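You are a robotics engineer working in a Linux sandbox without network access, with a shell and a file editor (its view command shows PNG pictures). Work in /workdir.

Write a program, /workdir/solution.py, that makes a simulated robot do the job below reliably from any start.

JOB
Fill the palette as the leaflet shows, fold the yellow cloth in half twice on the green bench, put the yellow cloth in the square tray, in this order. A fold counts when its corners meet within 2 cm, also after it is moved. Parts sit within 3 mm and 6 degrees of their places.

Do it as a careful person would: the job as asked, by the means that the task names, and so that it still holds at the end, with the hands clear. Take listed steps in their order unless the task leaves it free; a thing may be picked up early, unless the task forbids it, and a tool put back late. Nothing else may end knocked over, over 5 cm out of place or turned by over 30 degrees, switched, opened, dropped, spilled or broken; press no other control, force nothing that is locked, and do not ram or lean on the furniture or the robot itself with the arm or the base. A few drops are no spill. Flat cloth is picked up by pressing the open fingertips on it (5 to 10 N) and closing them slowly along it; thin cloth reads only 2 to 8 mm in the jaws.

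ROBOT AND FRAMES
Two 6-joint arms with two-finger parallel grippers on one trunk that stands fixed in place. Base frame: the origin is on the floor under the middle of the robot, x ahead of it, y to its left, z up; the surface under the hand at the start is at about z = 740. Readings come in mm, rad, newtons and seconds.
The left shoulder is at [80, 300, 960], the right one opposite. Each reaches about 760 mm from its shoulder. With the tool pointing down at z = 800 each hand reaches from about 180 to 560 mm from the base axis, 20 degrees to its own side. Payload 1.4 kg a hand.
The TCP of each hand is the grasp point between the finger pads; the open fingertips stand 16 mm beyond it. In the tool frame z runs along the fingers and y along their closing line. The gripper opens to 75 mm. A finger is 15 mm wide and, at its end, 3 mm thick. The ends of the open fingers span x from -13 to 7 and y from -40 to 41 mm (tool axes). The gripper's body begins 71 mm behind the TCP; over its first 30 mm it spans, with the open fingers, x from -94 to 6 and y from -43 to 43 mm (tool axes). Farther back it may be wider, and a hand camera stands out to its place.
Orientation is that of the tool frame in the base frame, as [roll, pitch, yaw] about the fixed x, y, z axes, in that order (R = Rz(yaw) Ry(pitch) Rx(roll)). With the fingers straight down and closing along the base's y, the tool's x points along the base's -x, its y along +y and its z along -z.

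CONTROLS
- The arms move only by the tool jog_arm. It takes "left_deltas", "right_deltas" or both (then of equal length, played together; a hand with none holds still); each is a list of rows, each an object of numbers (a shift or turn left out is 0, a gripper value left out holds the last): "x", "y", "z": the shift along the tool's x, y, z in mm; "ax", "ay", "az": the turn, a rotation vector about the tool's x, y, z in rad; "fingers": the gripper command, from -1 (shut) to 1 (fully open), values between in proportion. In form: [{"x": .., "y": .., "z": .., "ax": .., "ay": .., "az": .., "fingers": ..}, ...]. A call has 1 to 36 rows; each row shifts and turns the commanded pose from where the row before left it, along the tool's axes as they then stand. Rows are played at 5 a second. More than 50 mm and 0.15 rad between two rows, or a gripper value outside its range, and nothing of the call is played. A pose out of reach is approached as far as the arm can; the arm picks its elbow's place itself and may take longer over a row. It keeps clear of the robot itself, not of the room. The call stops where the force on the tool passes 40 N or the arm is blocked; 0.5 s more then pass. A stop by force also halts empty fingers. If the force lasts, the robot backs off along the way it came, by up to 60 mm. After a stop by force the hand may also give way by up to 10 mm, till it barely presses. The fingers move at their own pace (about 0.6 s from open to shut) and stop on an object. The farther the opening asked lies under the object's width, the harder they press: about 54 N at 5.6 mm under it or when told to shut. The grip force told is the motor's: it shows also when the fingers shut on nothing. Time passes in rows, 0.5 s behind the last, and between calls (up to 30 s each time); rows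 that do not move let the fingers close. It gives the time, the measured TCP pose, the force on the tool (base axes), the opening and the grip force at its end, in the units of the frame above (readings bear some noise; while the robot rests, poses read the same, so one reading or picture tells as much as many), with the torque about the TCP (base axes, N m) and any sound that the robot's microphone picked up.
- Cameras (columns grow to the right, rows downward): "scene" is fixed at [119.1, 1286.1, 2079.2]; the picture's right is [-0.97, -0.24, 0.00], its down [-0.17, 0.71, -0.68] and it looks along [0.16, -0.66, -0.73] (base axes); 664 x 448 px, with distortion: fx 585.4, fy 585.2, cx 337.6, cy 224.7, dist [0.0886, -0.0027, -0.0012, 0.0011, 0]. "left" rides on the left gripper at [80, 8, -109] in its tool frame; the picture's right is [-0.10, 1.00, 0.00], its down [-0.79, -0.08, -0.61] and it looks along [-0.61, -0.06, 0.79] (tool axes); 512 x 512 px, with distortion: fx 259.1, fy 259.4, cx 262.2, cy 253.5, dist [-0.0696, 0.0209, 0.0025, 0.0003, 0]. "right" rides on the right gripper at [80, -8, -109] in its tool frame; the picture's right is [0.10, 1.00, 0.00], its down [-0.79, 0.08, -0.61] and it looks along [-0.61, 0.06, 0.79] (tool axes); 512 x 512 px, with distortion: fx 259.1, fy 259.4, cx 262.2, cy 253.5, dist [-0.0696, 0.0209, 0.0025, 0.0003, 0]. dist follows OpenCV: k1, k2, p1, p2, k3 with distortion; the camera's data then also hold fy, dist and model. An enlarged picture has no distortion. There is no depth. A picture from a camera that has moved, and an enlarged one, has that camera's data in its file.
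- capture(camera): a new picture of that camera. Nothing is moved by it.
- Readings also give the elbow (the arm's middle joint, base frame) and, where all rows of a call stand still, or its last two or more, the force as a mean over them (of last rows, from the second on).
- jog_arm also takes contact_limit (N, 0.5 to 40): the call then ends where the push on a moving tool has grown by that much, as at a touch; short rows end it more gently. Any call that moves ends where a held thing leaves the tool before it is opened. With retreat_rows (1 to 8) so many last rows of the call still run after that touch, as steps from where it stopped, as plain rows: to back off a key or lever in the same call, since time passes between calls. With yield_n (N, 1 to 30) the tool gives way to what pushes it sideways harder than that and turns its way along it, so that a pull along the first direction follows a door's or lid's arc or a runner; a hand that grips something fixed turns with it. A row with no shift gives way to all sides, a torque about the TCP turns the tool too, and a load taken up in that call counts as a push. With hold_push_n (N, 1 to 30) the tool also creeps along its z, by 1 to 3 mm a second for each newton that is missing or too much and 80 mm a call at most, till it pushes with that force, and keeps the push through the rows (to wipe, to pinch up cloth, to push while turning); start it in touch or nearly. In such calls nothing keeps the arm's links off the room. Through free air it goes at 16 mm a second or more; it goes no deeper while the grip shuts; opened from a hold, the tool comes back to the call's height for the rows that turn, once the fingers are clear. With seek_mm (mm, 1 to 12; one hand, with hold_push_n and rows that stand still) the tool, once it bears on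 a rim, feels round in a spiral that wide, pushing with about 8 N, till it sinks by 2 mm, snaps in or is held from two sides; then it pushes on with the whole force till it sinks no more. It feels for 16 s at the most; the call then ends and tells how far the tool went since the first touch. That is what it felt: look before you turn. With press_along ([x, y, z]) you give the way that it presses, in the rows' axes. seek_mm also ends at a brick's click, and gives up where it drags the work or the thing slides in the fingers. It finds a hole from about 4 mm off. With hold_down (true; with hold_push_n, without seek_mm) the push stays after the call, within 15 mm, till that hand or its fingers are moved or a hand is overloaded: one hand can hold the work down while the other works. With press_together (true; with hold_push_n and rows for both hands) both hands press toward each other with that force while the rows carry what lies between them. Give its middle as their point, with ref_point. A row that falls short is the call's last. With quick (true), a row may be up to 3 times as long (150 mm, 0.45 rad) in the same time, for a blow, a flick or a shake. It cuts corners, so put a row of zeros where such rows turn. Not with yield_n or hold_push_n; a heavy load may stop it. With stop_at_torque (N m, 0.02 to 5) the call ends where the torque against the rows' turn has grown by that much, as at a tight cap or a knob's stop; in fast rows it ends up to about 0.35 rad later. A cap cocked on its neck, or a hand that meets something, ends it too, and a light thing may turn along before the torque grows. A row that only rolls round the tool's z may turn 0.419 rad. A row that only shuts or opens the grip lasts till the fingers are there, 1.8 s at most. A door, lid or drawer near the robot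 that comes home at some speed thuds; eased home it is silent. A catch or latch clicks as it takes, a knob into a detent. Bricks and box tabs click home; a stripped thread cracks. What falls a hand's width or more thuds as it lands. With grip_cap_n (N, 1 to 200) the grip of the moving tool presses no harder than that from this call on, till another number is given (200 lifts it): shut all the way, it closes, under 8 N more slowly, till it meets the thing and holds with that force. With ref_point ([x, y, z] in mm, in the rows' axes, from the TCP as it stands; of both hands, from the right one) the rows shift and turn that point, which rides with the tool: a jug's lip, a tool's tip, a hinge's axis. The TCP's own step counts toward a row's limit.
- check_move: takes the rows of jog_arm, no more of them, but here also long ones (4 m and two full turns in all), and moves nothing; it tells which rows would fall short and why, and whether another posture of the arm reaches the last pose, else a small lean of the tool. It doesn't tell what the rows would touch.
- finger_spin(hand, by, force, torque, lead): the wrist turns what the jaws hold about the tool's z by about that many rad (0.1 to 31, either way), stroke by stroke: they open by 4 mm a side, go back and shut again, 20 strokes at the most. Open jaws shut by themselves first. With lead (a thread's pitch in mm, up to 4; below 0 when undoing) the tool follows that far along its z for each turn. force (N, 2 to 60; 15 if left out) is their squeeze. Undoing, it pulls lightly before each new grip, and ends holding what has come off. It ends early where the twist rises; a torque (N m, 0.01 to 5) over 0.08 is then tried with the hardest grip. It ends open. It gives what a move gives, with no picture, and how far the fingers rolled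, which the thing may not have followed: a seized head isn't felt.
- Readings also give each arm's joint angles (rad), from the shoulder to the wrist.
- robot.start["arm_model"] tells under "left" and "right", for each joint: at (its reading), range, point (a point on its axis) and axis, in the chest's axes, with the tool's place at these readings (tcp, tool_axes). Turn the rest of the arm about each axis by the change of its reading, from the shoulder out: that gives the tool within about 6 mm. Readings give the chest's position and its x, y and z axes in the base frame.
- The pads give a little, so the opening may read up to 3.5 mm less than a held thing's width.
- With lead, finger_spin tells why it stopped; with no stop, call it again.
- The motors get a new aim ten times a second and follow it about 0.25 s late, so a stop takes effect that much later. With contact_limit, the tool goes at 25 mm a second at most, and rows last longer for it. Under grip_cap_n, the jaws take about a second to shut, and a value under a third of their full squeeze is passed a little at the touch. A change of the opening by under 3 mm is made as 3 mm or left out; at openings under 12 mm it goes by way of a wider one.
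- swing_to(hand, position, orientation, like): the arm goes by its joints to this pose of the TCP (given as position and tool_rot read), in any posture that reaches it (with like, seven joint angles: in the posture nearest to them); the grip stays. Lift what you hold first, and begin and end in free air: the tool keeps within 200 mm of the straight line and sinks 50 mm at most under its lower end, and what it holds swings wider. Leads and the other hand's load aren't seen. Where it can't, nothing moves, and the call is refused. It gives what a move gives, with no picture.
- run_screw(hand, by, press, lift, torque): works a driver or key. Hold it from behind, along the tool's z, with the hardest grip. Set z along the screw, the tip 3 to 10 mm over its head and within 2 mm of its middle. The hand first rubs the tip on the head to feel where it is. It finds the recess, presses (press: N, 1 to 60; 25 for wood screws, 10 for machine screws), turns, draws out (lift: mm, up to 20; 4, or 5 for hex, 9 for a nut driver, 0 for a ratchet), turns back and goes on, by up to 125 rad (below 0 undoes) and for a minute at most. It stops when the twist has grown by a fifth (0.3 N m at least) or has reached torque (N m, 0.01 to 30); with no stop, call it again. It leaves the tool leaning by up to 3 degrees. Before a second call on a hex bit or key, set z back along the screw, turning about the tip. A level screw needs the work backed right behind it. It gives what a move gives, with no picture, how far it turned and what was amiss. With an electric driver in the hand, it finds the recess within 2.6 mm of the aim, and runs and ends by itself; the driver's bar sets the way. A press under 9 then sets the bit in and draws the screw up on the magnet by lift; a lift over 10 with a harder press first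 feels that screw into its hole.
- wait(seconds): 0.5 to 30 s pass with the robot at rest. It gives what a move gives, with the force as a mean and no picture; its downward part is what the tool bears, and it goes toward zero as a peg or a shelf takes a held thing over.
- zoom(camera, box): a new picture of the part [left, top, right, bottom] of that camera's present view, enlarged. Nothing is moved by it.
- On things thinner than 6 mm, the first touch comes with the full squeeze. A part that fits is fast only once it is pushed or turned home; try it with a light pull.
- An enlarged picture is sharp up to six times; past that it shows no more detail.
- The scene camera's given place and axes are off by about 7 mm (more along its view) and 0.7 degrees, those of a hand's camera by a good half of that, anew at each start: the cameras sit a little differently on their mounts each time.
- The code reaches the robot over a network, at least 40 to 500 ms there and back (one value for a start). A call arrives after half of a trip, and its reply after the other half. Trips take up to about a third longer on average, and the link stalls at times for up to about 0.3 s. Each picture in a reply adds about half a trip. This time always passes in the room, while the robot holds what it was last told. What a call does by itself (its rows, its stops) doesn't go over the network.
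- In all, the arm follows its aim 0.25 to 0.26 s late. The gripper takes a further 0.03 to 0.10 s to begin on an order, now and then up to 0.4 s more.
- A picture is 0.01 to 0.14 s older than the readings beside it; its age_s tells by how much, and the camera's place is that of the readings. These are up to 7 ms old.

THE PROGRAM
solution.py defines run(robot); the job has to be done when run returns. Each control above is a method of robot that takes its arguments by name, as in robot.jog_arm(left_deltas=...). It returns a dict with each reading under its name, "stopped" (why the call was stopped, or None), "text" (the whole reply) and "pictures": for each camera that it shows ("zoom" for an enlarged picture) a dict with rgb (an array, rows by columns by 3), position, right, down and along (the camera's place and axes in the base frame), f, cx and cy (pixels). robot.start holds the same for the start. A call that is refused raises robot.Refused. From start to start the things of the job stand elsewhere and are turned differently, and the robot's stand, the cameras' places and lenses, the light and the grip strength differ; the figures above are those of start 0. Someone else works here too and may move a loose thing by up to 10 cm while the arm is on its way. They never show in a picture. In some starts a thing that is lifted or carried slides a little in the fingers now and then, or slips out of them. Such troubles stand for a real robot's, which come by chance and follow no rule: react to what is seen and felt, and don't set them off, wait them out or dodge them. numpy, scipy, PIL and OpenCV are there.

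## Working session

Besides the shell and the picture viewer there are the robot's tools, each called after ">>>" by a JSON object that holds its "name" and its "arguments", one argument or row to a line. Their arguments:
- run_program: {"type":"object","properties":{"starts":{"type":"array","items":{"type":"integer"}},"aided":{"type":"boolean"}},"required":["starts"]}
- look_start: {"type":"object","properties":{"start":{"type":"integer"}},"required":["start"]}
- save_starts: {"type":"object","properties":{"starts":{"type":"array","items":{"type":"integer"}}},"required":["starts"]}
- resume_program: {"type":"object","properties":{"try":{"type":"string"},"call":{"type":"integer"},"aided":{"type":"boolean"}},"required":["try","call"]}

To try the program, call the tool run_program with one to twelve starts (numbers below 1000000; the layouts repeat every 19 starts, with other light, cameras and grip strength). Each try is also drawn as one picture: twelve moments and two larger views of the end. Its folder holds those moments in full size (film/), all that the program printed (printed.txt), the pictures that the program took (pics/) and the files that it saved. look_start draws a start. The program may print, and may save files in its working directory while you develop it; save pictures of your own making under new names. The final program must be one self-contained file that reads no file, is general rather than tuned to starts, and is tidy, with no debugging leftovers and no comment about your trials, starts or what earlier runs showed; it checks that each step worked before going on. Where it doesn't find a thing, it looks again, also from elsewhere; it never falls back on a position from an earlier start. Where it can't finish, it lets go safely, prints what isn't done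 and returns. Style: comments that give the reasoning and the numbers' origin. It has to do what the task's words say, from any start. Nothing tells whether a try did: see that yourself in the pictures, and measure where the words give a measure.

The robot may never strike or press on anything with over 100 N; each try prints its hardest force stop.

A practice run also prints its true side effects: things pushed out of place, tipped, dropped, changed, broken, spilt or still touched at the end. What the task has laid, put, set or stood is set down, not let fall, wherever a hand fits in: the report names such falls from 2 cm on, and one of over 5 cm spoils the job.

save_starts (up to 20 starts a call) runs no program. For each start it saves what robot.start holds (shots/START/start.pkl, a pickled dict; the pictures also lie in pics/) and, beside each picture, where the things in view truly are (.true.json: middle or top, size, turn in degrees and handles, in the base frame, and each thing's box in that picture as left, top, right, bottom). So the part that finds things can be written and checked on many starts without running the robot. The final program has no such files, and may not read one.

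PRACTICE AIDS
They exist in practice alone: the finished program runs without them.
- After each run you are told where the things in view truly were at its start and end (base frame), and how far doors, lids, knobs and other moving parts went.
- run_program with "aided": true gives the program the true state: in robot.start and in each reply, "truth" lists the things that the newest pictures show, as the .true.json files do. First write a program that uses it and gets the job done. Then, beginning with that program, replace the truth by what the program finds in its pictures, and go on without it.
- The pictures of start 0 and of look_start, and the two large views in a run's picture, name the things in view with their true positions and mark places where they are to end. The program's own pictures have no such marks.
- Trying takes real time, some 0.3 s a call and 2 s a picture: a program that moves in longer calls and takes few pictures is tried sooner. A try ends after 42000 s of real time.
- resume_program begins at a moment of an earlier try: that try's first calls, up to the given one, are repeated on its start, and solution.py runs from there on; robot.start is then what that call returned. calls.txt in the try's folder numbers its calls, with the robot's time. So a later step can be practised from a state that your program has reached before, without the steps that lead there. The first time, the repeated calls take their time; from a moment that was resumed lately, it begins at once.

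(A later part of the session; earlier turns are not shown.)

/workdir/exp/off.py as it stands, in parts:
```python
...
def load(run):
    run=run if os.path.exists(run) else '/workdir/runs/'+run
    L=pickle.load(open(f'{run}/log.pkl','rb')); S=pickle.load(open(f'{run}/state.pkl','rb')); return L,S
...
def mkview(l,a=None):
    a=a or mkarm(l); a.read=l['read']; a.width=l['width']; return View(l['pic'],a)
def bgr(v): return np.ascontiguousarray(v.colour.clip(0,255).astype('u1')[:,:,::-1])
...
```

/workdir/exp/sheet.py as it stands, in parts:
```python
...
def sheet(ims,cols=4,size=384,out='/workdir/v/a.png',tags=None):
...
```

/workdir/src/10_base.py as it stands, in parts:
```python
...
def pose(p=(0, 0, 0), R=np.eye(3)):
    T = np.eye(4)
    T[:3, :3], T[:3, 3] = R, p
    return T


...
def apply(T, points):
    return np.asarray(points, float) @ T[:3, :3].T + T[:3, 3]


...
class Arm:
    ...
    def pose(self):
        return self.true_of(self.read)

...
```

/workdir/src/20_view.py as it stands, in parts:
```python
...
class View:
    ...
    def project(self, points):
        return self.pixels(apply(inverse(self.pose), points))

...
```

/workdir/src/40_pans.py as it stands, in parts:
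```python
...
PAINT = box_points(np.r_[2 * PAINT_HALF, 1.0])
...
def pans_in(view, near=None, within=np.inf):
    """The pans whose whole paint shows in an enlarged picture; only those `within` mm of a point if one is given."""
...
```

```bash
cd /workdir && for s in 7 9 10 13 14 16 17 4 6; do echo "=== $s"; sed '/PANS END/q' runs/026_start$s/notes.txt | grep -v '^   [a-zA-Z]*/' | awk '/^place/{l=$0;next} /^  down/{n++; if($0 ~ /\] [3-9]\.[0-9] \[/) print l, $0; next} {print}' | cut -c1-190; done; grep -h "call 17[1-9]" runs/026_start3/notes.txt | cut -c1-600 | head -3; sed -n 168,175p runs/026_start3/calls.txt | cut -c1-200
```

```text
=== 7
stock 8 62.1 37 
TROUBLE a pan isn't where it was 39 15
stock 8 138.7 86 
shift blue [530.2 340.4 748.3] to [328. 525. 740.] axis 0 up 1.0 1.0 lean 2 0 call 194
TROUBLE the hand can't get at a well 211 64
stock 3 372.6 249 
shift blue [329.9 525.4 750.7] to [271. 594. 740.] axis 0 up 1.0 1.0 lean 2 0 call 249
TROUBLE the hand can't get at a well 265 84
PANS END 296 98
=== 9
stock 8 48.9 41 
shift yellow [647.3 394.3 747.7] to [331. 522. 740.] axis 1 up 1.0 1.0 lean 28 29 call 64
place purple [482.3 477.1 757.2] axis 1 lean 0 t 123.2 call 102   down [-1. -1.] held [2.4 0.2 6.8] [0.1 2.2 7.2] 7.7 [-2.   0.5  3.6]
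place brown [571.  483.8 758.1] axis 1 lean 6 t 264.0 call 222   down [-1.  1.] held [ 2.1  0.2 11.5] [ 0.2 -0.5  0.3] 5.2 [0.  1.1 4. ]
PANS END 257 67
=== 10
stock 8 75.5 72 
TROUBLE the hand can't get at a pan 96 24
stock 6 217.3 192 
aside right [520. -21. 740.] [-82.1 -57.2   0. ]
stock 7 297.5 253 
shift None [617.9 335.6 753. ] to [376. 150. 740.] axis 1 up 0.0 0.0 lean 20 20 call 253
TROUBLE a pose is out of reach 257 71
stock 7 391.1 346 
TROUBLE the hand can't get at a pan 346 100
PANS END 364 108
=== 13
stock 8 40.6 35 
shift blue [436.9 274.6 748.1] to [277.  27. 740.] axis 0 up 1.0 1.0 lean 2 0 call 141
TROUBLE the hand can't get at a well 161 42
stock 3 207.9 200 
shift blue [276.1  27.4 750.4] to [271. 600. 740.] axis 0 up 1.0 1.0 lean 2 0 call 200
  call 201 jog_arm None [('left hand out of reach, approached as far as the arm can', "row 32 (row 32: the arm would meet the robot's body; short by 16.0 mm and 0.0 rad)")]
TROUBLE the hand fell short 201 59
stock 3 249.8 236 
shift blue [276.3  27.8 750.5] to [394. 246. 740.] axis 0 up 1.0 1.0 lean 1 0 call 236
  call 237 jog_arm None [('left hand out of reach, approached as far as the arm can', "row 32 (row 32: the arm would meet the robot's body; short by 15.0 mm and 0.0 rad)")]
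TROUBLE the hand fell short 237 76
stock 3 291.8 273 
shift blue [276.2  27.8 750. ] to [394. 249. 740.] axis 0 up 1.0 1.0 lean 2 0 call 273
  call 274 jog_arm None [('left hand out of reach, approached as far as the arm can', "row 32 (row 32: the arm would meet the robot's body; short by 15.0 mm and 0.0 rad)")]
TROUBLE the hand fell short 274 93
PANS END 277 93
=== 14
stock 8 45.9 37 
place green [435.2 455.9 758.1] axis 1 lean 0 t 148.0 call 118   down [1. 1.] held [1.4 0.3 7.2] [-1.4  0.6  7.3] 8.0 [-1.2 -3.7 16.8]
PANS END 224 65
=== 16
stock 8 76.0 41 
place orange [455.3 266.4 759.1] axis 1 lean 0 t 76.0 call 41   down [1. 1.] held [2.4 0.5 5.6] [-1.7  1.   7.4] 6.5 [-0.4 -2.3  8.4]
shift yellow [643.3 363.1 749.2] to [355. 489. 740.] axis 1 up 1.0 1.0 lean 27 29 call 71
place blue [543.7 240.9 758.4] axis 1 lean 0 t 278.8 call 179   down [1. 1.] held [1.2 0.5 4.3] [-2.5  2.4  6.7] 4.5 [-1.  -2.3 10.3]
place black [448.  165.2 749.4] axis 1 lean 0 t 322.8 call 210   down [1. 1.] held [-0.8  0.4  5.1] [0.1 1.3 7.1] 6.1 [-0.9 -2.1 11. ]
shift orange [564.4 464.8 755.6] to [355. 489. 740.] axis 1 up 0.94 1.0 lean 31 23 call 240
PANS END 272 63
=== 17
stock 8 35.5 34 
place brown [516.9 497.3 756.1] axis 1 lean 3 t 205.7 call 194   down [1. 1.] held [ 2.3 -0.  10.3] [ 0.  -0.6 -0.1] 4.1 [ 0.4 -1.8  5.9]
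PANS END 227 62
=== 4
stock 8 41.9 35 
TROUBLE a pan isn't where it was 60 20
stock 7 113.8 105 
place yellow [449.6 235.6 758.4] axis 1 lean 0 t 113.8 call 105   down [1. 1.] held [ 1.5  0.3 10.5] [0.6 0.5 0.2] 4.5 [-0.2 -1.3  5.5]
place purple [352.4 410.7 753.8] axis 1 lean 0 t 137.8 call 127   down [1. 1.] held [0.2 0.3 7.2] [-1.2  1.2  7.2] 8.3 [-0.7 -2.1 13.5]
place brown [408.7 376.3 757.3] axis 1 lean 0 t 275.2 call 243   down [ 1. -1.] held [1.1 0.3 7.9] [-0.7  0.6  7.3] 8.8 [-2.2  5.  21.1]
PANS END 279 88
=== 6
stock 8 54.0 43 
place orange [421.1 217.3 749.6] axis 1 lean 0 t 54.0 call 43   down [1. 1.] held [1.3 0.3 6.9] [-1.2  1.1  7. ] 7.4 [-0.4 -2.8 10.7]
PANS END 240 67
  call 174 jog_arm stopped in row 3 (left hand): the arm was blocked; the commanded pose is now the measured one [('left hand out of reach, approached as far as the arm can', 'row 2 (row 2: joint 4 at its end (1 is at the shoulder); short by 24.0 mm and 0.0 rad)'), ('stopped in row 3 (left hand)', 'the arm was blocked; the commanded pose is now the measured one')]
  call 177 jog_arm stopped in row 3 (left hand): the force on the tool passed its limit at 40 N (the readings are from after the stop); the commanded pose is now the measured one [('left hand out of reach, approached as far as the arm can', 'row 2 (row 2: joint 4 at its end (1 is at the shoulder); short by 35.0 mm and 0.0 rad)'), ('stopped in row 3 (left hand)', 'the force on the tool passed its limit at 40 N (the readings are from after the stop); the commanded pose is now the measured one')]
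168 215.3 s zoom
169 222.8 s jog_arm
170 222.9 s zoom
171 223.2 s zoom
172 224.9 s jog_arm
173 226.2 s jog_arm
174 227.8 s jog_arm
175 228.9 s jog_arm
```

```bash
cd /workdir && python3 - <<'E'
import pickle,json,glob
lay=pickle.load(open('exp/lay.pkl','rb'))
print(type(lay)); k=list(lay)[0] if isinstance(lay,dict) else 0
print({n:t for n,t in lay[k].items() if 'bench' in n})
for k in range(19):
    L=lay[k]; b=L['green bench']; t=L['square tray']; p=L['china palette']
    print(k,b.get('top') or b.get('centre'),b.get('size'),'tray',t.get('centre') or t.get('top'),'pal',p['centre'],p['yaw'],'cloth',L['yellow cloth']['centre'])
E
for s in 0 7 13 4; do grep -h "place \(green\|blue\|black\|brown\)" runs/026_start$s/notes.txt | cut -c1-80; done; ls runs | grep 017; for s in 0 7 13 4 1; do echo 017 $s; grep -h "place \(green\|blue\|black\|brown\)\|body" runs/017_start$s/notes.txt | cut -c1-200 | head -6; done
```

```text
<class 'dict'>
{'green bench': {'name': 'green bench', 'top': [550.0, 250.0, 740.0], 'size': [1380.0, 800.0], 'yaw': -90.0}}
0 [550.0, 250.0, 740.0] [1380.0, 800.0] tray [305.0, -291.0, 755.0] pal [254.0, 324.0, 748.0] -87.0 cloth [393.0, 13.0, 759.0]
1 [600.0, 300.0, 740.0] [1380.0, 800.0] tray [333.0, -149.0, 755.0] pal [305.0, 370.0, 748.0] -90.0 cloth [409.0, 96.0, 759.0]
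2 [600.0, 300.0, 740.0] [1380.0, 800.0] tray [325.0, -214.0, 755.0] pal [308.0, 375.0, 748.0] -95.0 cloth [431.0, 45.0, 760.0]
3 [600.0, 300.0, 740.0] [1380.0, 800.0] tray [329.0, -214.0, 755.0] pal [309.0, 356.0, 748.0] -91.0 cloth [451.0, 120.0, 758.0]
4 [550.0, 200.0, 740.0] [1380.0, 800.0] tray [307.0, -304.0, 755.0] pal [256.0, 243.0, 748.0] -97.0 cloth [333.0, -68.0, 763.0]
5 [550.0, 300.0, 740.0] [1380.0, 800.0] tray [299.0, -238.0, 755.0] pal [253.0, 338.0, 748.0] -92.0 cloth [342.0, 103.0, 761.0]
6 [600.0, 300.0, 740.0] [1380.0, 800.0] tray [339.0, -134.0, 755.0] pal [308.0, 319.0, 748.0] -83.0 cloth [404.0, 81.0, 760.0]
7 [550.0, 250.0, 740.0] [1380.0, 800.0] tray [301.0, -227.0, 755.0] pal [255.0, 320.0, 748.0] -90.0 cloth [395.0, 17.0, 760.0]
8 [550.0, 200.0, 740.0] [1380.0, 800.0] tray [298.0, -308.0, 755.0] pal [255.0, 270.0, 748.0] -90.0 cloth [355.0, -61.0, 761.0]
9 [650.0, 300.0, 740.0] [1380.0, 800.0] tray [395.0, -236.0, 755.0] pal [354.0, 339.0, 748.0] -90.0 cloth [432.0, 95.0, 759.0]
10 [650.0, 250.0, 740.0] [1380.0, 800.0] tray [422.0, -273.0, 755.0] pal [360.0, 318.0, 748.0] -90.0 cloth [508.0, -8.0, 766.0]
11 [550.0, 250.0, 740.0] [1380.0, 800.0] tray [295.0, -272.0, 755.0] pal [255.0, 320.0, 748.0] -90.0 cloth [393.0, 42.0, 760.0]
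12 [550.0, 200.0, 740.0] [1380.0, 800.0] tray [292.0, -349.0, 755.0] pal [255.0, 270.0, 748.0] -90.0 cloth [399.0, -57.0, 758.0]
13 [550.0, 350.0, 740.0] [1380.0, 800.0] tray [283.0, -150.0, 755.0] pal [255.0, 420.0, 748.0] -90.0 cloth [414.0, 134.0, 762.0]
14 [600.0, 350.0, 740.0] [1380.0, 800.0] tray [352.0, -205.0, 755.0] pal [305.0, 358.0, 748.0] -90.0 cloth [472.0, 133.0, 760.0]
15 [550.0, 300.0, 740.0] [1380.0, 800.0] tray [303.0, -166.0, 755.0] pal [254.0, 374.0, 748.0] -88.0 cloth [345.0, 78.0, 758.0]
16 [650.0, 250.0, 740.0] [1380.0, 800.0] tray [412.0, -235.0, 755.0] pal [355.0, 309.0, 748.0] -91.0 cloth [425.0, -11.0, 760.0]
17 [600.0, 300.0, 740.0] [1380.0, 800.0] tray [351.0, -249.0, 755.0] pal [309.0, 359.0, 748.0] -91.0 cloth [447.0, 95.0, 759.0]
18 [650.0, 250.0, 740.0] [1380.0, 800.0] tray [397.0, -210.0, 755.0] pal [355.0, 256.0, 748.0] -82.0 cloth [439.0, 12.0, 759.0]
place green [396.1 299.4 756.4] axis 0 lean 11 t 128.1 call 120
place green [366.8 357.6 758.3] axis 0 lean 9 t 257.1 call 172
place green [388.9 449.  757.7] axis 0 lean 9 t 133.1 call 124
place green [382.6 313.1 757.9] axis 1 lean 0 t 197.9 call 179
place blue [533.2 311.6 747.9] axis 1 lean 0 t 221.9 call 200
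place black [385.9 112.1 749.7] axis 1 lean 6 t 251.4 call 222
place brown [408.7 376.3 757.3] axis 1 lean 0 t 275.2 call 243
017_start1
017_start10
017_start12
017_start15
017_start16
017_start2
017_start3
017_start5
017_start6
017_start8
017 0
017 7
017 13
017 4
017 1
place green [419.4 409.1 756.8] axis 1 lean 0 t 384.0 call 274
place blue [493.6 196.8 747.3] axis 1 lean 0 t 414.0 call 299
place black [384.7 204.6 748.3] axis 1 lean 0 t 437.5 call 322
place brown [503.1 479.7 757.7] axis 1 lean 0 t 463.7 call 346grep: runs/017_start0/notes.txt: No such file or directory
grep: runs/017_start7/notes.txt: No such file or directory
grep: runs/017_start13/notes.txt: No such file or directory
grep: runs/017_start4/notes.txt: No such file or directory
```

```bash
cd /workdir && for s in 7 6 2 9; do echo "=== $s"; sed -n '/PANS END/,$p' runs/026_start$s/notes.txt | grep -v '^     \[\|^room' | cut -c1-250; done
```

```text
=== 7
PANS END 296 98
SEEN [[338, 48, 741], [375, -58, 741], [427, -63, 742], [515, 122, 741]] d [ 52 112 142 192 205 228] 0.28 802.0
  area 0.29 True [145.9 254.4 145.9 254.4] call 339 log 114 t 497.0
PAIR 1.4857867401142055 [-74, -10]
  sight left [518.3 123.7 740. ] [-1.7 -2.5  0. ] true [-3.3 -1.7  1. ] log 114
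  pinch l 32.0 34.0 0.0 w 2.0 2.0 [[19, -9, 8]]
  sight right [431.6 -66.6 740. ] [-6.8  3.2  0. ] true [-6.6  4.6  1. ] log 115
  pinch r 0.0 38.0 4.0 w 1.5 1.5 [[2, 3, 14]]
  hang [[310, 96, 764], [324, -192, 766], [327, -193, 1056], [341, 88, 1043]] d [281 282 288 290 394 411] 0.11 1062.0
  half 132
  laid plain [[278, 115, 741], [277, -197, 741], [559, -191, 773], [567, 86, 758]] d [278 284 291 312 406 417] 0.9 773.0
   tips [array([561.7,  68.4, 764.7]), array([ 561.3, -189.8,  768.4])]
SEEN [[278, 115, 741], [277, -197, 741], [586, -196, 749], [587, 86, 741]] d [282 309 310 312 420 438] 0.95 760.0
  area 1.01 True [318. 318. 318. 318.] call 375 log 120 t 573.3
  sight right [ 279.  -201.8  740. ] [-1.8  1.7  0. ] true [-2.   4.8  1. ] log 120
  pinch r 25.0 36.0 0.0 w 2.5 2.5 [[21, -7, 18]]
  sight left [280.9 112.6 740. ] [-2.3 -1.1  0. ] true [-2.9  3.4  1. ] log 121
  pinch l 25.0 36.0 0.0 w 2.5 2.5 [[26, -5, 19]]
  hang [[273, 107, 1040], [265, -194, 1044], [225, -182, 766], [207, 67, 776]] d [250 275 281 301 379 401] 0.13 1070.0
  half 132
  back [[386, 108, 808], [386, -196, 815], [265, -200, 750], [265, 93, 755]] d [133 137 293 304 319 336] 0.59 834.0
  target left [-38.  -25.1   0. ] true [-27. -14.  15.] log 122
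  target right [-31.8  -3.7   0. ] true [-27.  -2.  10.] log 124
  over [[285, 94, 749], [284, -194, 752], [263, -202, 749], [265, 93, 756]] d [ 21  23 288 288 295 297] 0.49 770.0
   tips [array([289.9,  68.4, 753.4]), array([ 291.8, -174.1,  754.6])] excess 0
SEEN [[275, 94, 744], [273, -196, 748], [264, -202, 749], [263, 96, 754]] d [ 11  16 290 292 296 298] 0.5 761.0
  area 0.52 True [318.2 162.2 318.2 162.2] call 413 log 130 t 637.8
FOLD1 [[275, 94, 744], [273, -196, 748], [264, -202, 749], [263, 96, 754]] d [ 11  16 290 292 296 298] 0.5 761.0
  rim [ 340.7 -213.1  740. ] corners [[264.0, -202.0, 749.0], [273.0, -196.0, 748.0]]
=== 6
PANS END 240 67
SEEN [[336, 107, 741], [390, 15, 741], [444, -7, 741], [530, 174, 741]] d [ 58 107 157 200 205 212] 0.25 796.0
  area 0.28 True [158.  255.3 158.  255.3] call 287 log 83 t 353.4
PAIR 1.7915191980299545 [-63, 42]
  sight right [448.   -8.5 740. ] [-8.8 -2.1  0. ] true [-4.   1.5  1. ] log 83
  pinch r 0.0 38.0 4.0 w 0.0 0.0 [[-19, -25, 28]]
  sight right [439.2 -10.6 740. ] [27.   6.4  0. ] true [31.8  6.6  2. ] log 84
  pinch r 0.0 42.0 4.0 w 2.2 2.2 [[6, -4, 12]]
  sight left [536.1 176.  740. ] [-3.7 -2.8  0. ] true [-4.1 -2.   1. ] log 85
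  pinch l 32.0 34.0 0.0 w 1.8 1.8 [[19, -15, 9]]
  hang [[303, 108, 764], [335, -178, 796], [329, -137, 1049], [340, 109, 1042]] d [246 256 280 290 377 378] 0.1 1074.0
  half 114
  laid drag [[283, 114, 741], [355, -189, 741], [579, -134, 769], [585, 117, 751]] d [232 252 302 311 383 387] 0.83 786.0
   tips [array([579.6,  95.5, 764.5]), array([ 580.6, -129.6,  765.7])]
  hang [[329, 124, 759], [330, -177, 795], [333, -133, 1046], [344, 112, 1040]] d [245 255 282 303 379 385] 0.1 1071.0
  half 111
  laid swing [[279, 113, 741], [326, -189, 741], [571, -134, 768], [577, 118, 751]] d [253 253 298 306 383 397] 0.86 785.0
   tips [array([569.7,  96.3, 763.2]), array([ 571.9, -127.3,  764.8])]
  hang [[338, 124, 759], [326, -178, 794], [333, -134, 1045], [345, 110, 1040]] d [244 255 281 304 379 385] 0.1 1070.0
  half 111
  laid plain [[264, 113, 741], [314, -188, 741], [561, -134, 769], [566, 118, 752]] d [253 254 302 305 387 397] 0.87 786.0
   tips [array([560.4,  96.3, 765.5]), array([ 562. , -128.4,  765.9])]
SEEN [[264, 113, 741], [314, -188, 741], [591, -147, 767], [579, 130, 741]] d [278 281 305 315 414 419] 0.92 775.0
  area 0.98 True [307.4 319.2 307.4 319.2] call 345 log 90 t 458.9
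  sight right [ 314.4 -189.5  740. ] [-2.  12.8  0. ] true [-0.4  1.5  1. ] log 90
  pinch r 25.0 36.0 0.0 w 2.4 2.2 [[29, -16, 17]]
  sight left [265.1 114.  740. ] [-2.7 -2.2  0. ] true [-1.1 -1.   1. ] log 91
  pinch l 25.0 36.0 0.0 w 2.2 2.2 [[17, 0, 7]]
  hang [[273, 138, 1056], [257, -150, 1040], [224, -155, 774], [220, 135, 776]] d [268 285 289 290 390 410] 0.18 1071.0
  half 124
  back [[390, 141, 823], [378, -150, 811], [260, -155, 750], [269, 138, 756]] d [133 138 291 293 313 331] 0.6 836.0
  target left [-37.1 -21.8   0. ] true [-23.  -14.6  16. ] log 92
  target right [-38.1   0.9   0. ] true [-32.   -2.6  10. ] log 94
  over [[293, 130, 762], [271, -165, 748], [250, -158, 752], [271, 138, 756]] d [ 22  24 291 296 297 303] 0.5 772.0
   tips [array([293. , 112.1, 753.6]), array([ 285.9, -130.8,  752.8])] excess 0
SEEN [[264, 132, 753], [266, -166, 749], [249, -160, 750], [269, 140, 752]] d [  9  18 292 298 301 306] 0.51 762.0
  area 0.54 True [325.  162.1 325.  162.1] call 383 log 100 t 518.2
FOLD1 [[264, 132, 753], [266, -166, 749], [249, -160, 750], [269, 140, 752]] d [  9  18 292 298 301 306] 0.51 762.0
  rim [ 328.8 -177.4  740. ] corners [[266.0, -166.0, 749.0], [249.0, -160.0, 750.0]]
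=== 2
PANS END 329 107
SEEN [[369, 46, 741], [443, -25, 741], [477, -25, 741], [461, 190, 741]] d [ 34 103 129 171 216 216] 0.28 801.0
  area 0.29 True [246.1 148.3 246.1 148.3] call 375 log 123 t 415.5
PAIR 0.7922716049147083 [-28, 17]
  sight right [479.4 -26.2 740. ] [-1.7  2.1  0. ] true [-2.4  1.2  1. ] log 123
  pinch r 0.0 30.0 4.0 w 0.8 0.6 [[8, 0, 9]]
  sight right [477.7 -24.1 740. ] [-2.3  5.4  0. ] true [-3.7  4.1  4. ] log 124
  pinch r 0.0 34.0 4.0 w 2.1 1.9 [[8, 0, 9]]
  sight left [463.  192.3 740. ] [-2.8 -2.   0. ] true [-1.  -2.3  1. ] log 125
  pinch l 32.0 34.0 0.0 w 1.9 1.9 [[18, -6, 7]]
  hang [[310, 156, 771], [346, -137, 759], [328, -158, 1051], [341, 138, 1051]] d [282 293 295 296 401 421] 0.1 1067.0
  half 136
  laid swing [[296, 164, 741], [288, -147, 741], [565, -158, 767], [579, 134, 767]] d [278 286 292 311 405 420] 0.91 782.0
   tips [array([573.8, 114.4, 769.4]), array([ 570.5, -151.3,  760.5])]
SEEN [[296, 164, 741], [288, -147, 741], [593, -160, 751], [607, 134, 741]] d [295 305 311 312 425 440] 0.97 756.0
  area 1.04 True [313.2 321.2 313.2 321.2] call 425 log 130 t 497.9
  call 426 jog_arm None [('left hand out of reach, approached as far as the arm can', 'row 15 (row 15: the arm would meet the other arm; short by 6.0 mm and 0.0 rad)')]
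=== 9
PANS END 257 67
SEEN [[364, 108, 741], [425, 18, 741], [474, 13, 741], [548, 186, 742]] d [ 49 109 145 188 200 208] 0.24 789.0
  area 0.26 True [161.1 225.9 161.1 225.9] call 302 log 83 t 349.3
PAIR 1.571226993082298 [-85, 15]
  sight left [553.4 188.3 740. ] [-4.  -4.8  0. ] true [-5.4 -2.3  2. ] log 83
  pinch l 18.0 34.0 0.0 w 2.5 2.5 [[16, -1, 9]]
  sight right [477.3  11.8 740. ] [-4.6 -0.   0. ] true [-5.3  2.2  1. ] log 84
  pinch r 0.0 30.0 4.0 w 1.6 1.6 [[2, 1, 10]]
  hang [[301, 146, 767], [348, -147, 771], [330, -153, 1061], [328, 138, 1046]] d [280 291 291 297 397 420] 0.12 1068.0
  half 137
  laid swing [[280, 153, 741], [294, -153, 741], [570, -144, 774], [569, 140, 761]] d [278 284 290 306 402 416] 0.89 774.0
   tips [array([569.2, 125.3, 764.1]), array([ 570.2, -142.6,  769.1])]
SEEN [[280, 153, 741], [294, -153, 741], [601, -148, 751], [591, 146, 741]] d [294 306 307 311 421 440] 0.95 761.0
  area 1.03 True [313.3 323.4 313.3 323.4] call 343 log 89 t 410.0
  call 344 jog_arm None [('right hand out of reach, approached as far as the arm can', 'row 15 (row 15: the arm would meet the other arm; short by 9.0 mm and 0.0 rad)'), ('the left forearm leant on something, up to 4 N', '')]
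```

```bash
cd /workdir && for s in 10 16 4 17 14 0; do echo "=== $s"; sed -n '/PANS END/,$p' runs/026_start$s/notes.txt | grep -v '^     \[\|^room\|sight\|tips\|area\|hang' | cut -c1-215; done
```

```text
=== 10
PANS END 364 108
SEEN [[351, -29, 741], [376, -110, 741], [434, -154, 743], [547, 50, 742]] d [ 73  85 150 211 233 234] 0.31 801.0
PAIR 0.75052432584059 [-87, 3]
  pinch r 0.0 30.0 4.0 w 1.6 1.6 [[3, 1, 10]]
  pinch l 32.0 34.0 0.0 w 2.2 2.2 [[26, -2, -2]]
  half 131
  laid drag [[305, 113, 741], [313, -199, 741], [582, -193, 775], [577, 94, 774]] d [271 275 287 312 396 414] 0.85 785.0
SEEN [[305, 113, 741], [312, -199, 741], [614, -187, 741], [619, 100, 743]] d [287 302 312 314 429 431] 0.96 758.0
  call 451 jog_arm None [('left hand out of reach, approached as far as the arm can', 'row 15 (row 15: the arm would meet the other arm; short by 8.0 mm and 0.0 rad)')]
=== 16
PANS END 272 63
SEEN [[358, 8, 741], [421, -82, 741], [465, -92, 741], [516, 102, 744]] d [ 45 110 146 184 201 207] 0.23 802.0
PAIR 0.7082537618455895 [-46, 6]
  pinch l 0.0 30.0 3.0 w 1.6 1.6 [[-11, 1, 16]]
  pinch r 0.0 30.0 4.0 w 1.9 0.0 [[1, -15, 16]]
  pinch r 0.0 34.0 4.0 w 2.2 2.0 [[-4, 0, 14]]
  half 142
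  laid drag [[320, 172, 741], [336, -140, 741], [584, -126, 773], [589, 142, 774]] d [250 268 273 312 380 399] 0.84 780.0
  half 140
  laid swing [[295, 172, 741], [308, -140, 741], [575, -127, 768], [577, 143, 772]] d [269 270 285 312 392 411] 0.88 772.0
SEEN [[295, 172, 741], [308, -140, 741], [621, -126, 745], [601, 139, 747]] d [266 308 312 313 405 442] 0.94 772.0
  call 364 jog_arm None [('left hand out of reach, approached as far as the arm can', 'row 15 (row 15: the arm would meet the other arm; short by 13.0 mm and 0.0 rad)'), ('right hand out of reach, approached as far 
=== 4
PANS END 279 88
SEEN [[260, -47, 741], [304, -156, 741], [362, -157, 741], [400, 37, 742]] d [ 58 118 150 163 198 216] 0.24 808.0
PAIR 1.5030385864511446 [-29, 20]
  pinch r 0.0 38.0 4.0 w 1.8 1.8 [[5, -10, 2]]
  pinch l 18.0 34.0 0.0 w 2.0 2.0 [[4, 0, -4]]
  half 136
  laid swing [[287, 108, 741], [279, -201, 741], [558, -206, 771], [561, 84, 781]] d [278 281 290 309 403 416] 0.94 781.0
SEEN [[286, 108, 741], [279, -202, 741], [589, -210, 746], [599, 93, 741]] d [303 310 310 313 435 439] 1.0 753.0
  call 359 jog_arm None [('left hand out of reach, approached as far as the arm can', 'row 16 (row 16: the arm would meet the other arm; short by 10.0 mm and 0.0 rad)')]
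=== 17
PANS END 227 62
SEEN [[380, 107, 741], [446, 21, 741], [498, 16, 741], [501, 206, 755]] d [ 52 108 149 157 191 194] 0.24 794.0
PAIR 2.037318033904169 [-12, 51]
  pinch r 0.0 30.0 4.0 w 0.0 0.0 [[-2, -15, 19]]
  pinch r 0.0 34.0 4.0 w 0.0 0.0 [[-1, -15, 19]]
  pinch r 0.0 38.0 4.0 w 2.4 2.4 [[5, -2, 14]]
  pinch l 0.0 30.0 3.0 w 1.6 1.6 [[19, 1, 1]]
  half 129
  laid plain [[294, 162, 742], [349, -136, 741], [559, -124, 765], [552, 147, 770]] d [212 260 271 303 349 391] 0.79 786.0
  half 127
  laid swing [[302, 157, 742], [356, -144, 741], [569, -125, 766], [563, 145, 770]] d [215 263 270 306 357 389] 0.8 787.0
  half 127
  laid drag [[311, 152, 742], [371, -115, 741], [580, -126, 767], [574, 146, 766]] d [211 264 272 274 332 388] 0.8 788.0
SEEN [[311, 152, 742], [371, -115, 741], [617, -139, 766], [625, 155, 744]] d [248 274 295 314 371 423] 0.93 766.0
PAIR2 0.6809456879247792
  pinch l 0.0 32.0 0.0 w 1.8 1.6 [[3, -1, 15]]
  pinch r 0.0 32.0 0.0 w 2.0 2.0 [[-3, -9, 20]]
  half 137
  laid plain [[308, 139, 764], [318, -115, 755], [530, -203, 745], [597, 93, 745]] d [230 254 293 303 348 408] 0.86 772.0
SEEN [[289, 143, 747], [320, -116, 749], [530, -204, 745], [597, 93, 745]] d [228 261 304 312 347 422] 0.89 772.0
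  call 377 jog_arm stopped in row 19 (left hand): the held thing left the tool; the commanded pose is now the measured one [('stopped in row 19 (left hand)', 'the held thing left the tool; the commanded pose is now 
  pinch l 40.0 40.0 0.0 w 2.2 2.2 [[36, -5, -16]]
  call 380 jog_arm None [('right hand out of reach, approached as far as the arm can', 'row 1 (row 1: the arm would meet the other arm; short by 3.0 mm and 0.0 rad)')]
=== 14
PANS END 224 65
SEEN [[409, 143, 741], [489, 73, 741], [540, 74, 741], [497, 280, 742]] d [ 51 106 148 163 207 210] 0.28 794.0
PAIR 1.8094595517502423 [-37, 16]
  pinch r 0.0 38.0 4.0 w 0.0 0.0 [[-12, -7, 25]]
  pinch r 0.0 42.0 4.0 w 0.0 0.0 [[40, -1, -10]]
  pinch r 0.0 46.0 4.0 w 0.0 0.0 [[42, -2, -11]]
  pinch r 0.0 50.0 4.0 w 0.0 0.0 [[41, -6, -11]]
=== 0
PANS END 325 101
SEEN [[321, 6, 741], [405, -57, 741], [456, -59, 741], [456, 156, 741]] d [ 51 105 150 202 215 219] 0.27 792.0
PAIR 0.8446701324981737 [-28, 36]
  pinch r 0.0 30.0 4.0 w 0.0 0.0 [[-6, -20, 21]]
  pinch r 0.0 34.0 4.0 w 1.8 1.8 [[-2, -23, 13]]
  pinch l 18.0 34.0 0.0 w 3.5 3.5 [[1, -2, 2]]
  half 102
  laid plain [[294, 36, 741], [327, -209, 741], [556, -260, 765], [560, -22, 779]] d [236 238 247 275 301 396] 0.76 784.0
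  half 98
  laid swing [[309, 49, 741], [338, -209, 741], [569, -258, 767], [569, -23, 779]] d [235 238 260 272 299 403] 0.78 783.0
  half 99
  laid drag [[331, 58, 741], [346, -207, 741], [585, -259, 767], [581, -23, 782]] d [237 246 265 266 301 407] 0.78 786.0
SEEN [[331, 58, 741], [347, -207, 741], [615, -256, 743], [623, -13, 741]] d [243 265 272 301 337 423] 0.84 771.0
PAIR2 0.7019549210755862
  pinch l 0.0 32.0 0.0 w 0.0 0.0 [[7, -6, 20]]
  pinch l 0.0 36.0 0.0 w 2.1 2.1 [[7, 1, 19]]
  pinch r 0.0 32.0 0.0 w 0.0 0.0 [[-1, 1, 25]]
  pinch r 0.0 36.0 0.0 w 1.8 1.8 [[1, 10, 25]]
  half 134
  laid plain [[308, 17, 760], [329, -233, 741], [559, -301, 742], [567, 7, 741]] d [240 252 260 308 338 406] 0.89 771.0
SEEN [[263, 23, 745], [329, -232, 741], [559, -301, 742], [567, 7, 741]] d [240 263 304 308 337 439] 0.94 767.0
  pinch l 40.0 40.0 0.0 w 2.1 2.1 [[44, -9, -2]]
  pinch r 40.0 40.0 0.0 w 2.1 2.1 [[32, -16, 26]]
  half 84
  back [[382, 17, 794], [381, -185, 761], [329, -222, 743], [314, -78, 753]] d [ 66 124 126 145 205 250] 0.3 837.0
  target left None true [  22. -119.   13.] log 138
  target right [34.  42.7  0. ] true [37. 42.  3.] log 140
```

```bash
cd /workdir && cat exp/show.py; python3 exp/show.py 026 "116,119,121,122,124,126,127,129" 4 400 7 && cp v/a.png v/b.png && python3 exp/show.py 026 "86,89,91,92,94,96,97,99" 4 400 6
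```

```text
import sys,glob,pickle
sys.path.insert(0,'/workdir/exp'); from sheet import sheet
# show.py RUNNO "ids" cols size [starts]
ims=[];tags=[]
for r in sorted(glob.glob(f'/workdir/runs/{int(sys.argv[1]):03d}_*')):
    if len(sys.argv)>5 and r.split('start')[-1] not in sys.argv[5].split(','): continue
    L=pickle.load(open(r+'/log.pkl','rb')); n=len(L)
    for i in eval(sys.argv[2]):
        if -n<=i<n: ims.append(L[i]['pic']['rgb'][:,:,::-1]); tags.append(f"s{r.split('start')[-1]} {i%n} {L[i]['cam'][0]} {L[i]['tag']}")
sheet(ims,int(sys.argv[3]),int(sys.argv[4]),tags=tags)
```

View /workdir/v/b.png

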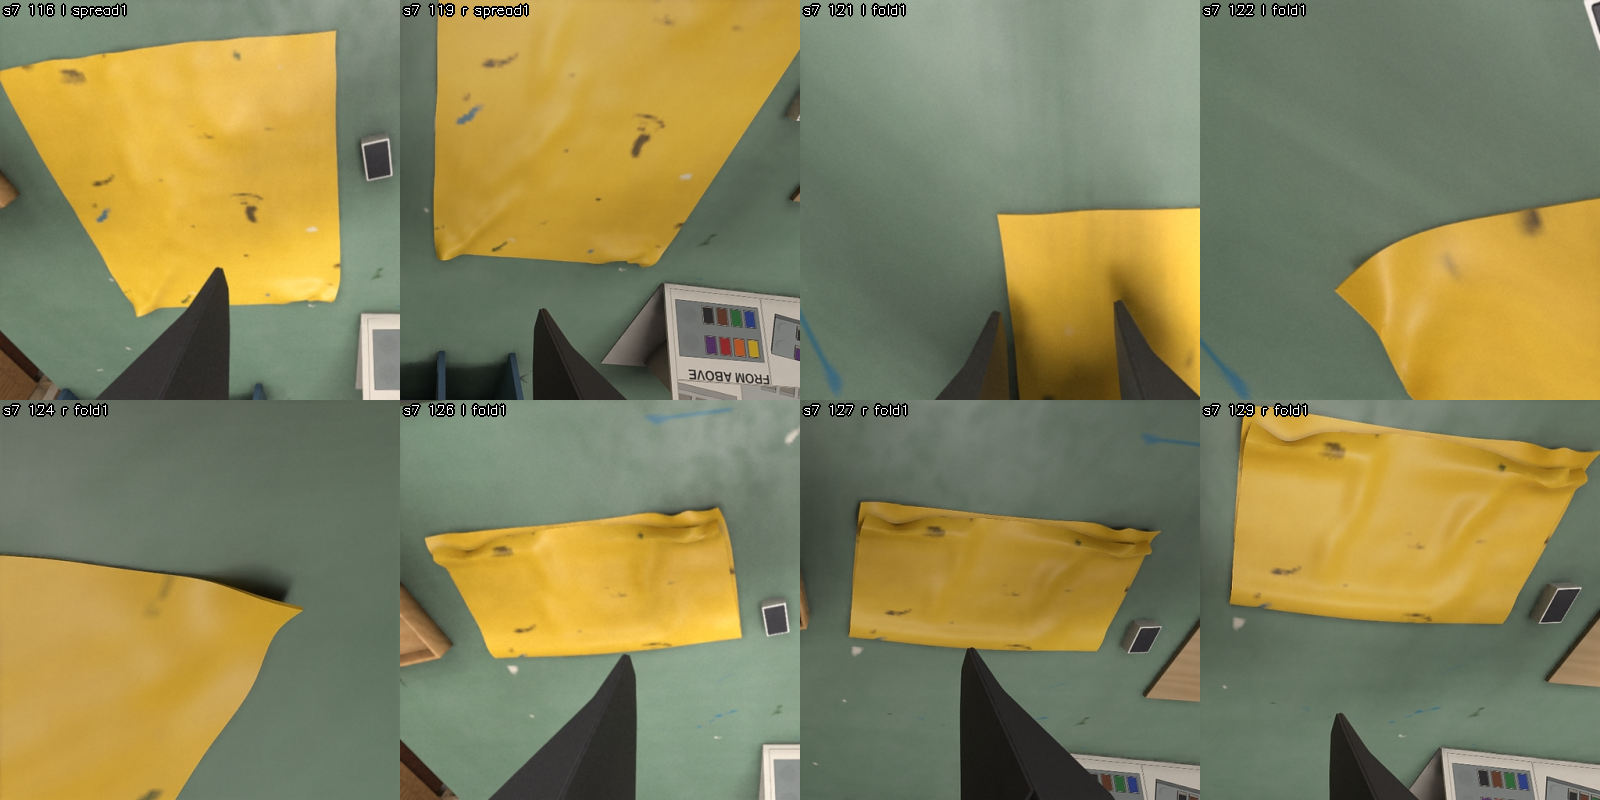

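View /workdir/v/a.png

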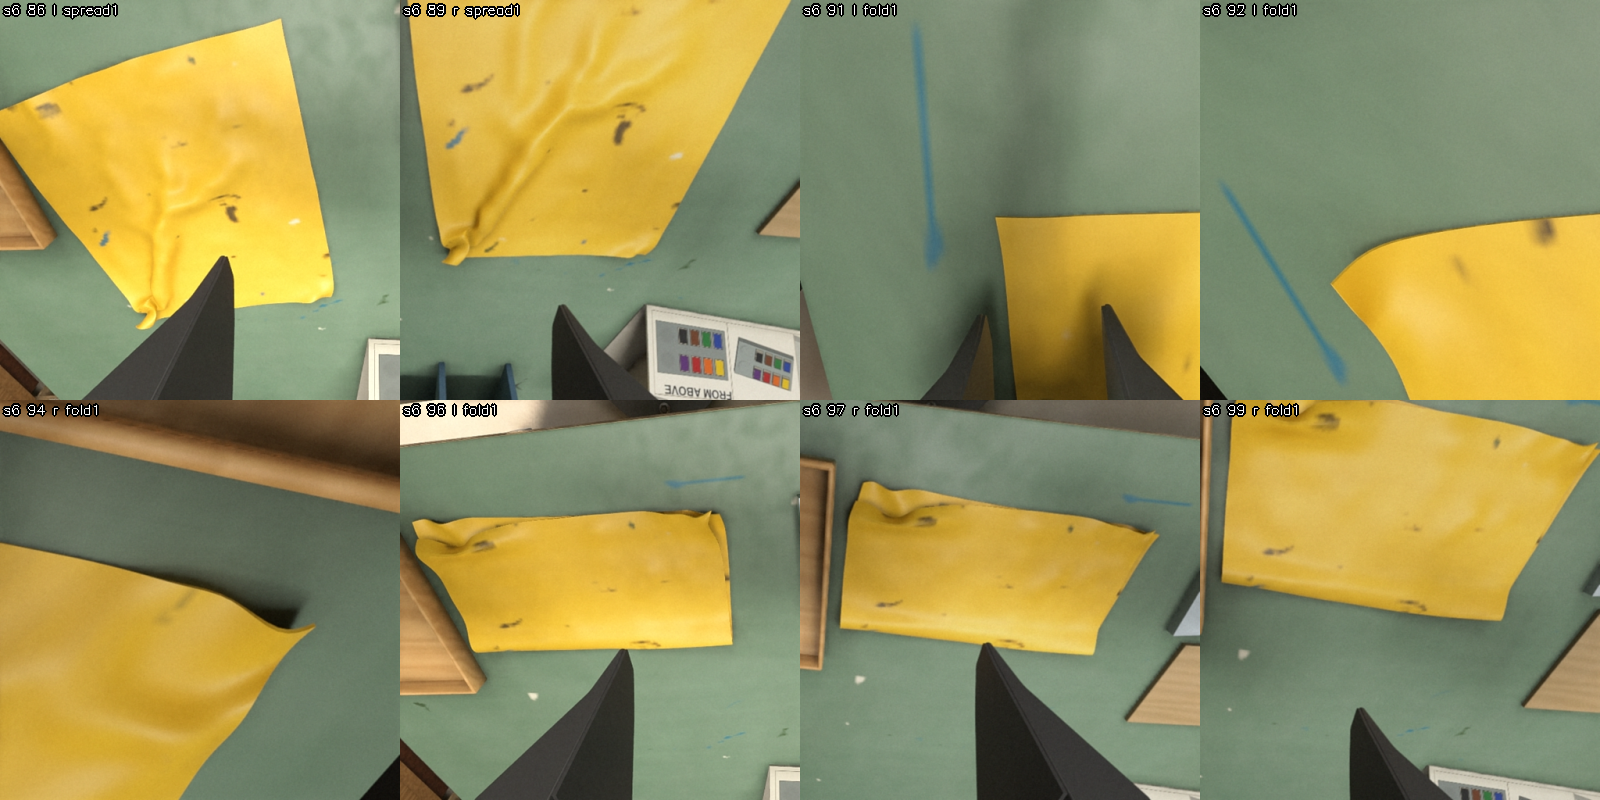

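```bash
cd /workdir && cat exp/off.py; for s in 2 3 10; do echo == $s; sed '/PANS END/q' runs/026_start$s/notes.txt | grep -A8 '^stock' | grep '^stock\|^   [a-zA-Z]*/' | cut -c1-100 | head -40; done
```

```text
"offline helpers"
import sys,glob,os
sys.path.insert(0,'/workdir/exp'); from sheet import sheet
for f in sorted(glob.glob('/workdir/src/[1-8]*.py')): exec(compile(open(f).read(),f,'exec'))
import pickle,time
np.set_printoptions(precision=1,suppress=True,linewidth=200)
def load(run):
    run=run if os.path.exists(run) else '/workdir/runs/'+run
    L=pickle.load(open(f'{run}/log.pkl','rb')); S=pickle.load(open(f'{run}/state.pkl','rb')); return L,S
_st=pickle.load(open('/workdir/shots/0/start.pkl','rb'))
def mkarm(l):
    a=Arm(l['cam'],_st); a.given_mount=l['given']; e=np.r_[l['errors'],np.zeros(len(USUAL_ERRORS)-len(l['errors']))]; a.set_errors(e); a.white_balance=l['wb']; return a
def mkview(l,a=None):
    a=a or mkarm(l); a.read=l['read']; a.width=l['width']; return View(l['pic'],a)
def bgr(v): return np.ascontiguousarray(v.colour.clip(0,255).astype('u1')[:,:,::-1])
def truth_pose(t): return pose(t['centre'],rot_z(t['yaw']*DEG))
== 2
stock 8 38.1 34 
   red/red [ 0.   4.2 -0.2] 1/0 0.95 
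   yellow/yellow [0.5 4.4 0.3] 0/0 1.10 
   orange/brown [-0.   4.9 -0.7] 31/29 0.55 
   blue/blue [ 1.1  1.8 -0.2] 1/0 0.90 
   purple/purple [ 0.4  2.4 -0.3] 1/0 0.67 
   black/black [-0.2 -0.4  0.3] 1/0 0.47 
   orange/orange [-0.1  1.4  0.5] 1/0 1.11 
   green/green [ 0.1  1.6 -0.2] 0/0 0.82
stock 7 129.0 110 
   red/red [-0.3  4.3 -0.3] 1/0 0.96 
   yellow/yellow [0.8 4.5 0.2] 0/0 1.12 
   orange/brown [-0.4  5.2 -1.1] 31/29 0.52 
   blue/blue [ 0.4  2.  -0.1] 1/0 0.88 
   purple/purple [-0.5  4.1 -0.3] 1/0 0.72 
   black/black [-0.1  0.2  0.3] 1/0 0.49 
   green/green [-0.   1.7 -0. ] 0/0 0.80
stock 1 334.6 296 
   orange/brown [-0.5  6.2 -1. ] 30/29 0.53
stock 1 365.0 326 
   orange/brown [-0.6  6.3 -1.2] 30/29 0.52
== 3
stock 8 92.3 59 
   red/red [ 2.7  4.1 -1.1] 0/0 0.85 
   blue/blue [ 2.4  2.6 -1.9] 24/24 0.75 
   black/black [ 2.   1.4 -0.5] 1/0 0.39 
   purple/purple [ 1.4  2.9 -0.2] 1/0 0.69 
   None/brown [0.7 6.3 0. ] 90/90 0.00 
   yellow/yellow [ 2.6  5.2 -0.5] 0/0 1.03 
   green/green [ 1.6  3.7 -0.4] 1/0 0.68 
   orange/orange [2.2 0.3 0. ] 1/0 1.10
== 10
stock 8 75.5 72 
   None/yellow [14.2  4.8  0. ] 90/90 0.00 
   blue/blue [ 4.6  1.  -1.2] 1/0 0.81 
   orange/brown [ 0.7  3.6 -2.4] 18/18 0.62 
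   purple/purple [26.4 -0.1 16.7] 5/0 0.59 
   orange/orange [ 2.5 -0.1 -1. ] 0/0 1.08 
   black/black [ 3.2  1.5 -1.2] 1/0 0.38 
   green/green [ 2.9  1.1 -1.4] 0/0 0.66 
   green/green [ 23.9 -12.1  15.4] 5/0 0.71
stock 6 217.3 192 
   None/yellow [13.4  5.2  0. ] 90/90 0.00 
   blue/blue [ 4.7  1.4 -1.1] 1/0 0.82 
   orange/brown [ 1.7 14.  -5.7] 18/0 0.60 
   purple/purple [30.9 -0.3 20.7] 5/0 0.57 
   black/black [20.3  7.2  8.2] 3/0 0.35 
   green/green [ 2.9  1.7 -1. ] 1/0 0.63
stock 7 297.5 253 
   red/red [ 4.3  2.4 -1.5] 1/0 0.96 
   None/yellow [4.9 2.6 0. ] 90/90 0.00 
   blue/blue [ 3.8  2.2 -1.5] 0/0 0.80 
   orange/brown [ 1.2  2.3 -0.7] 1/0 0.71 
   purple/purple [-2.6  0.1 -6.9] 2/0 0.70 
   black/black [ 4.7  2.1 -0.9] 2/0 0.42 
   green/green [ 2.7  1.5 -1.5] 0/0 0.67
stock 7 391.1 346 
   None/yellow [9.3 4.9 0. ] 90/90 0.00 
   orange/brown [ 1.1  3.1 -1. ] 0/0 0.72 
   blue/blue [ 0.6  1.5 -4.1] 1/0 0.81 
   purple/purple [34.   1.5 24. ] 6/0 0.58 
   black/black [30.9  8.8 14. ] 4/0 0.39 
   green/green [ 3.1  1.5 -1.4] 0/0 0.65 
   green/green [13.4 -7.7  7.2] 4/0 0.72
```

```bash
cd /workdir && python3 exp/show.py 026 "[44,45,46,47]" 4 400 3 && cp v/a.png v/b.png && python3 exp/show.py 026 "[88,89,90,91]" 4 400 2 && python3 -c "
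import cv2,numpy as np
a=cv2.imread('v/b.png');b=cv2.imread('v/a.png');cv2.imwrite('v/a.png',np.vstack([a,b]))"
```

```text
(no output)
```

View /workdir/v/a.png

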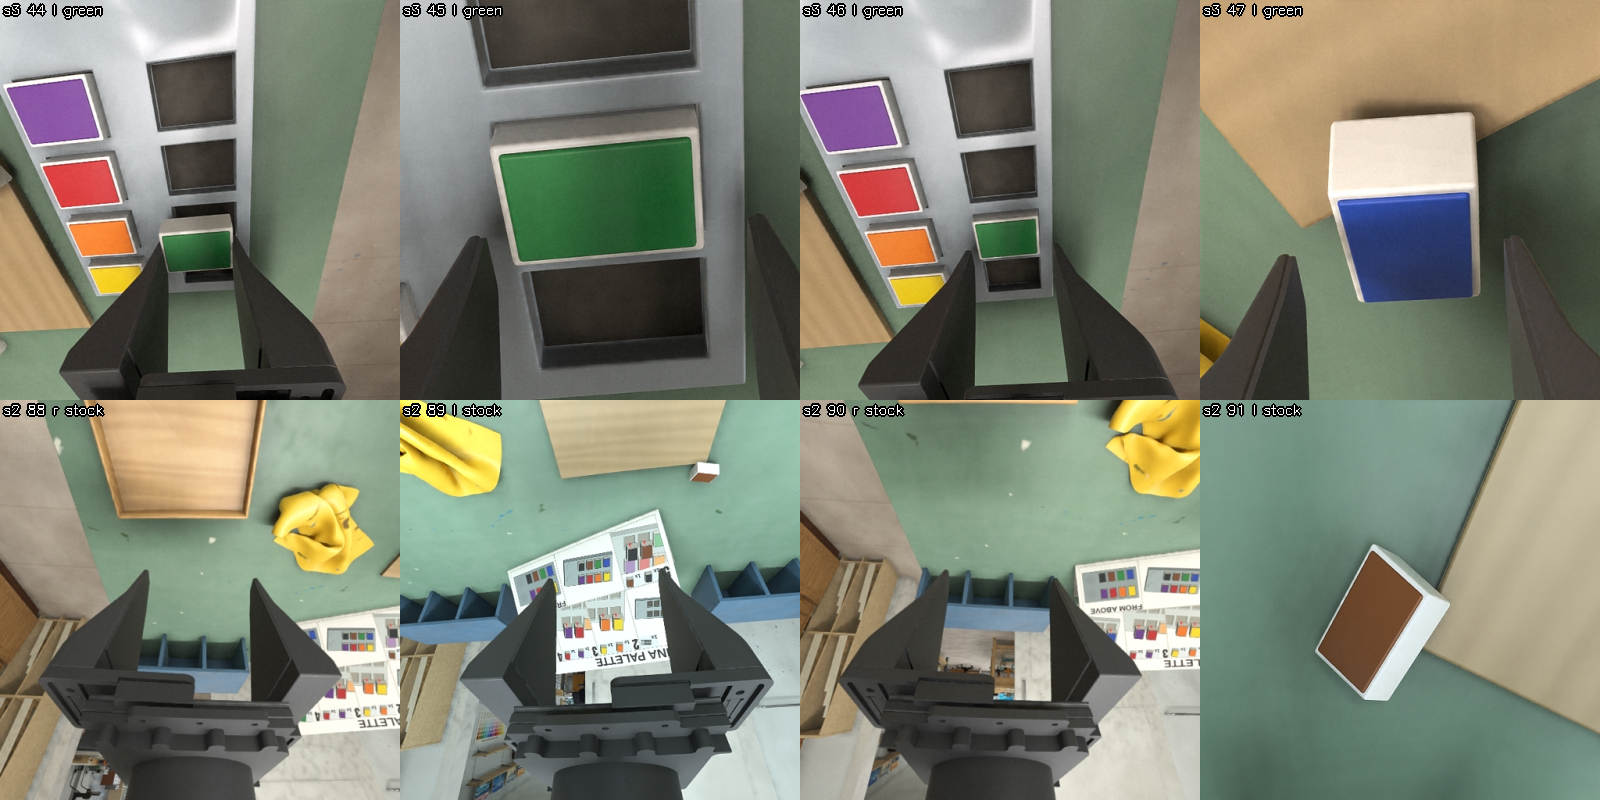

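```bash
cd /workdir && cat > /tmp/a.py <<'E'
exec(open('/workdir/exp/off.py').read())
L,S=load('026_start10'); ims=[];tags=[]
for i in range(6,24):
    l=L[i]
    if l['tag']!='stock' or l['pic']['f']<300: continue
    v=mkview(l); ps=pans_in(v); im=bgr(v)
    for p in ps:
        cv2.polylines(im,[v.project(apply(p.pose,PAINT)).astype('i4')],True,(0,0,255),1)
    print(i,v.pose[:3,3],[(p.hue,p.middle) for p in ps]); ims.append(im); tags.append(str(i))
sheet(ims,5,320,tags=tags)
E
python3 /tmp/a.py
```

```text
6 [592.5 263.3 940.9] []
7 [585.4 298.8 965.9] []
8 [579.4 297.9 951.9] []
9 [583.  299.6 963.6] []
10 [497.8 663.1 933.9] []
11 [551.5 142.2 958.7] [('blue', array([595.6, 166. , 747.8]))]
12 [493.6 429.1 964.6] [('orange', array([479.7, 463.6, 752.6]))]
13 [565.  412.5 962.7] [('purple', array([599.4, 379.9, 774.7]))]
14 [413.8 152.4 957.8] [('orange', array([449.5, 167.9, 748. ]))]
15 [455.6 306.1 972.3] [('black', array([477.2, 333.5, 756.8]))]
16 [414.2 704.5 942. ] []
17 [509.8 112.  954.3] [('green', array([518.9, 147.1, 747.6]))]
18 [571.2 173.7 966.6] [('green', array([539.9, 133.9, 764.4]))]
```

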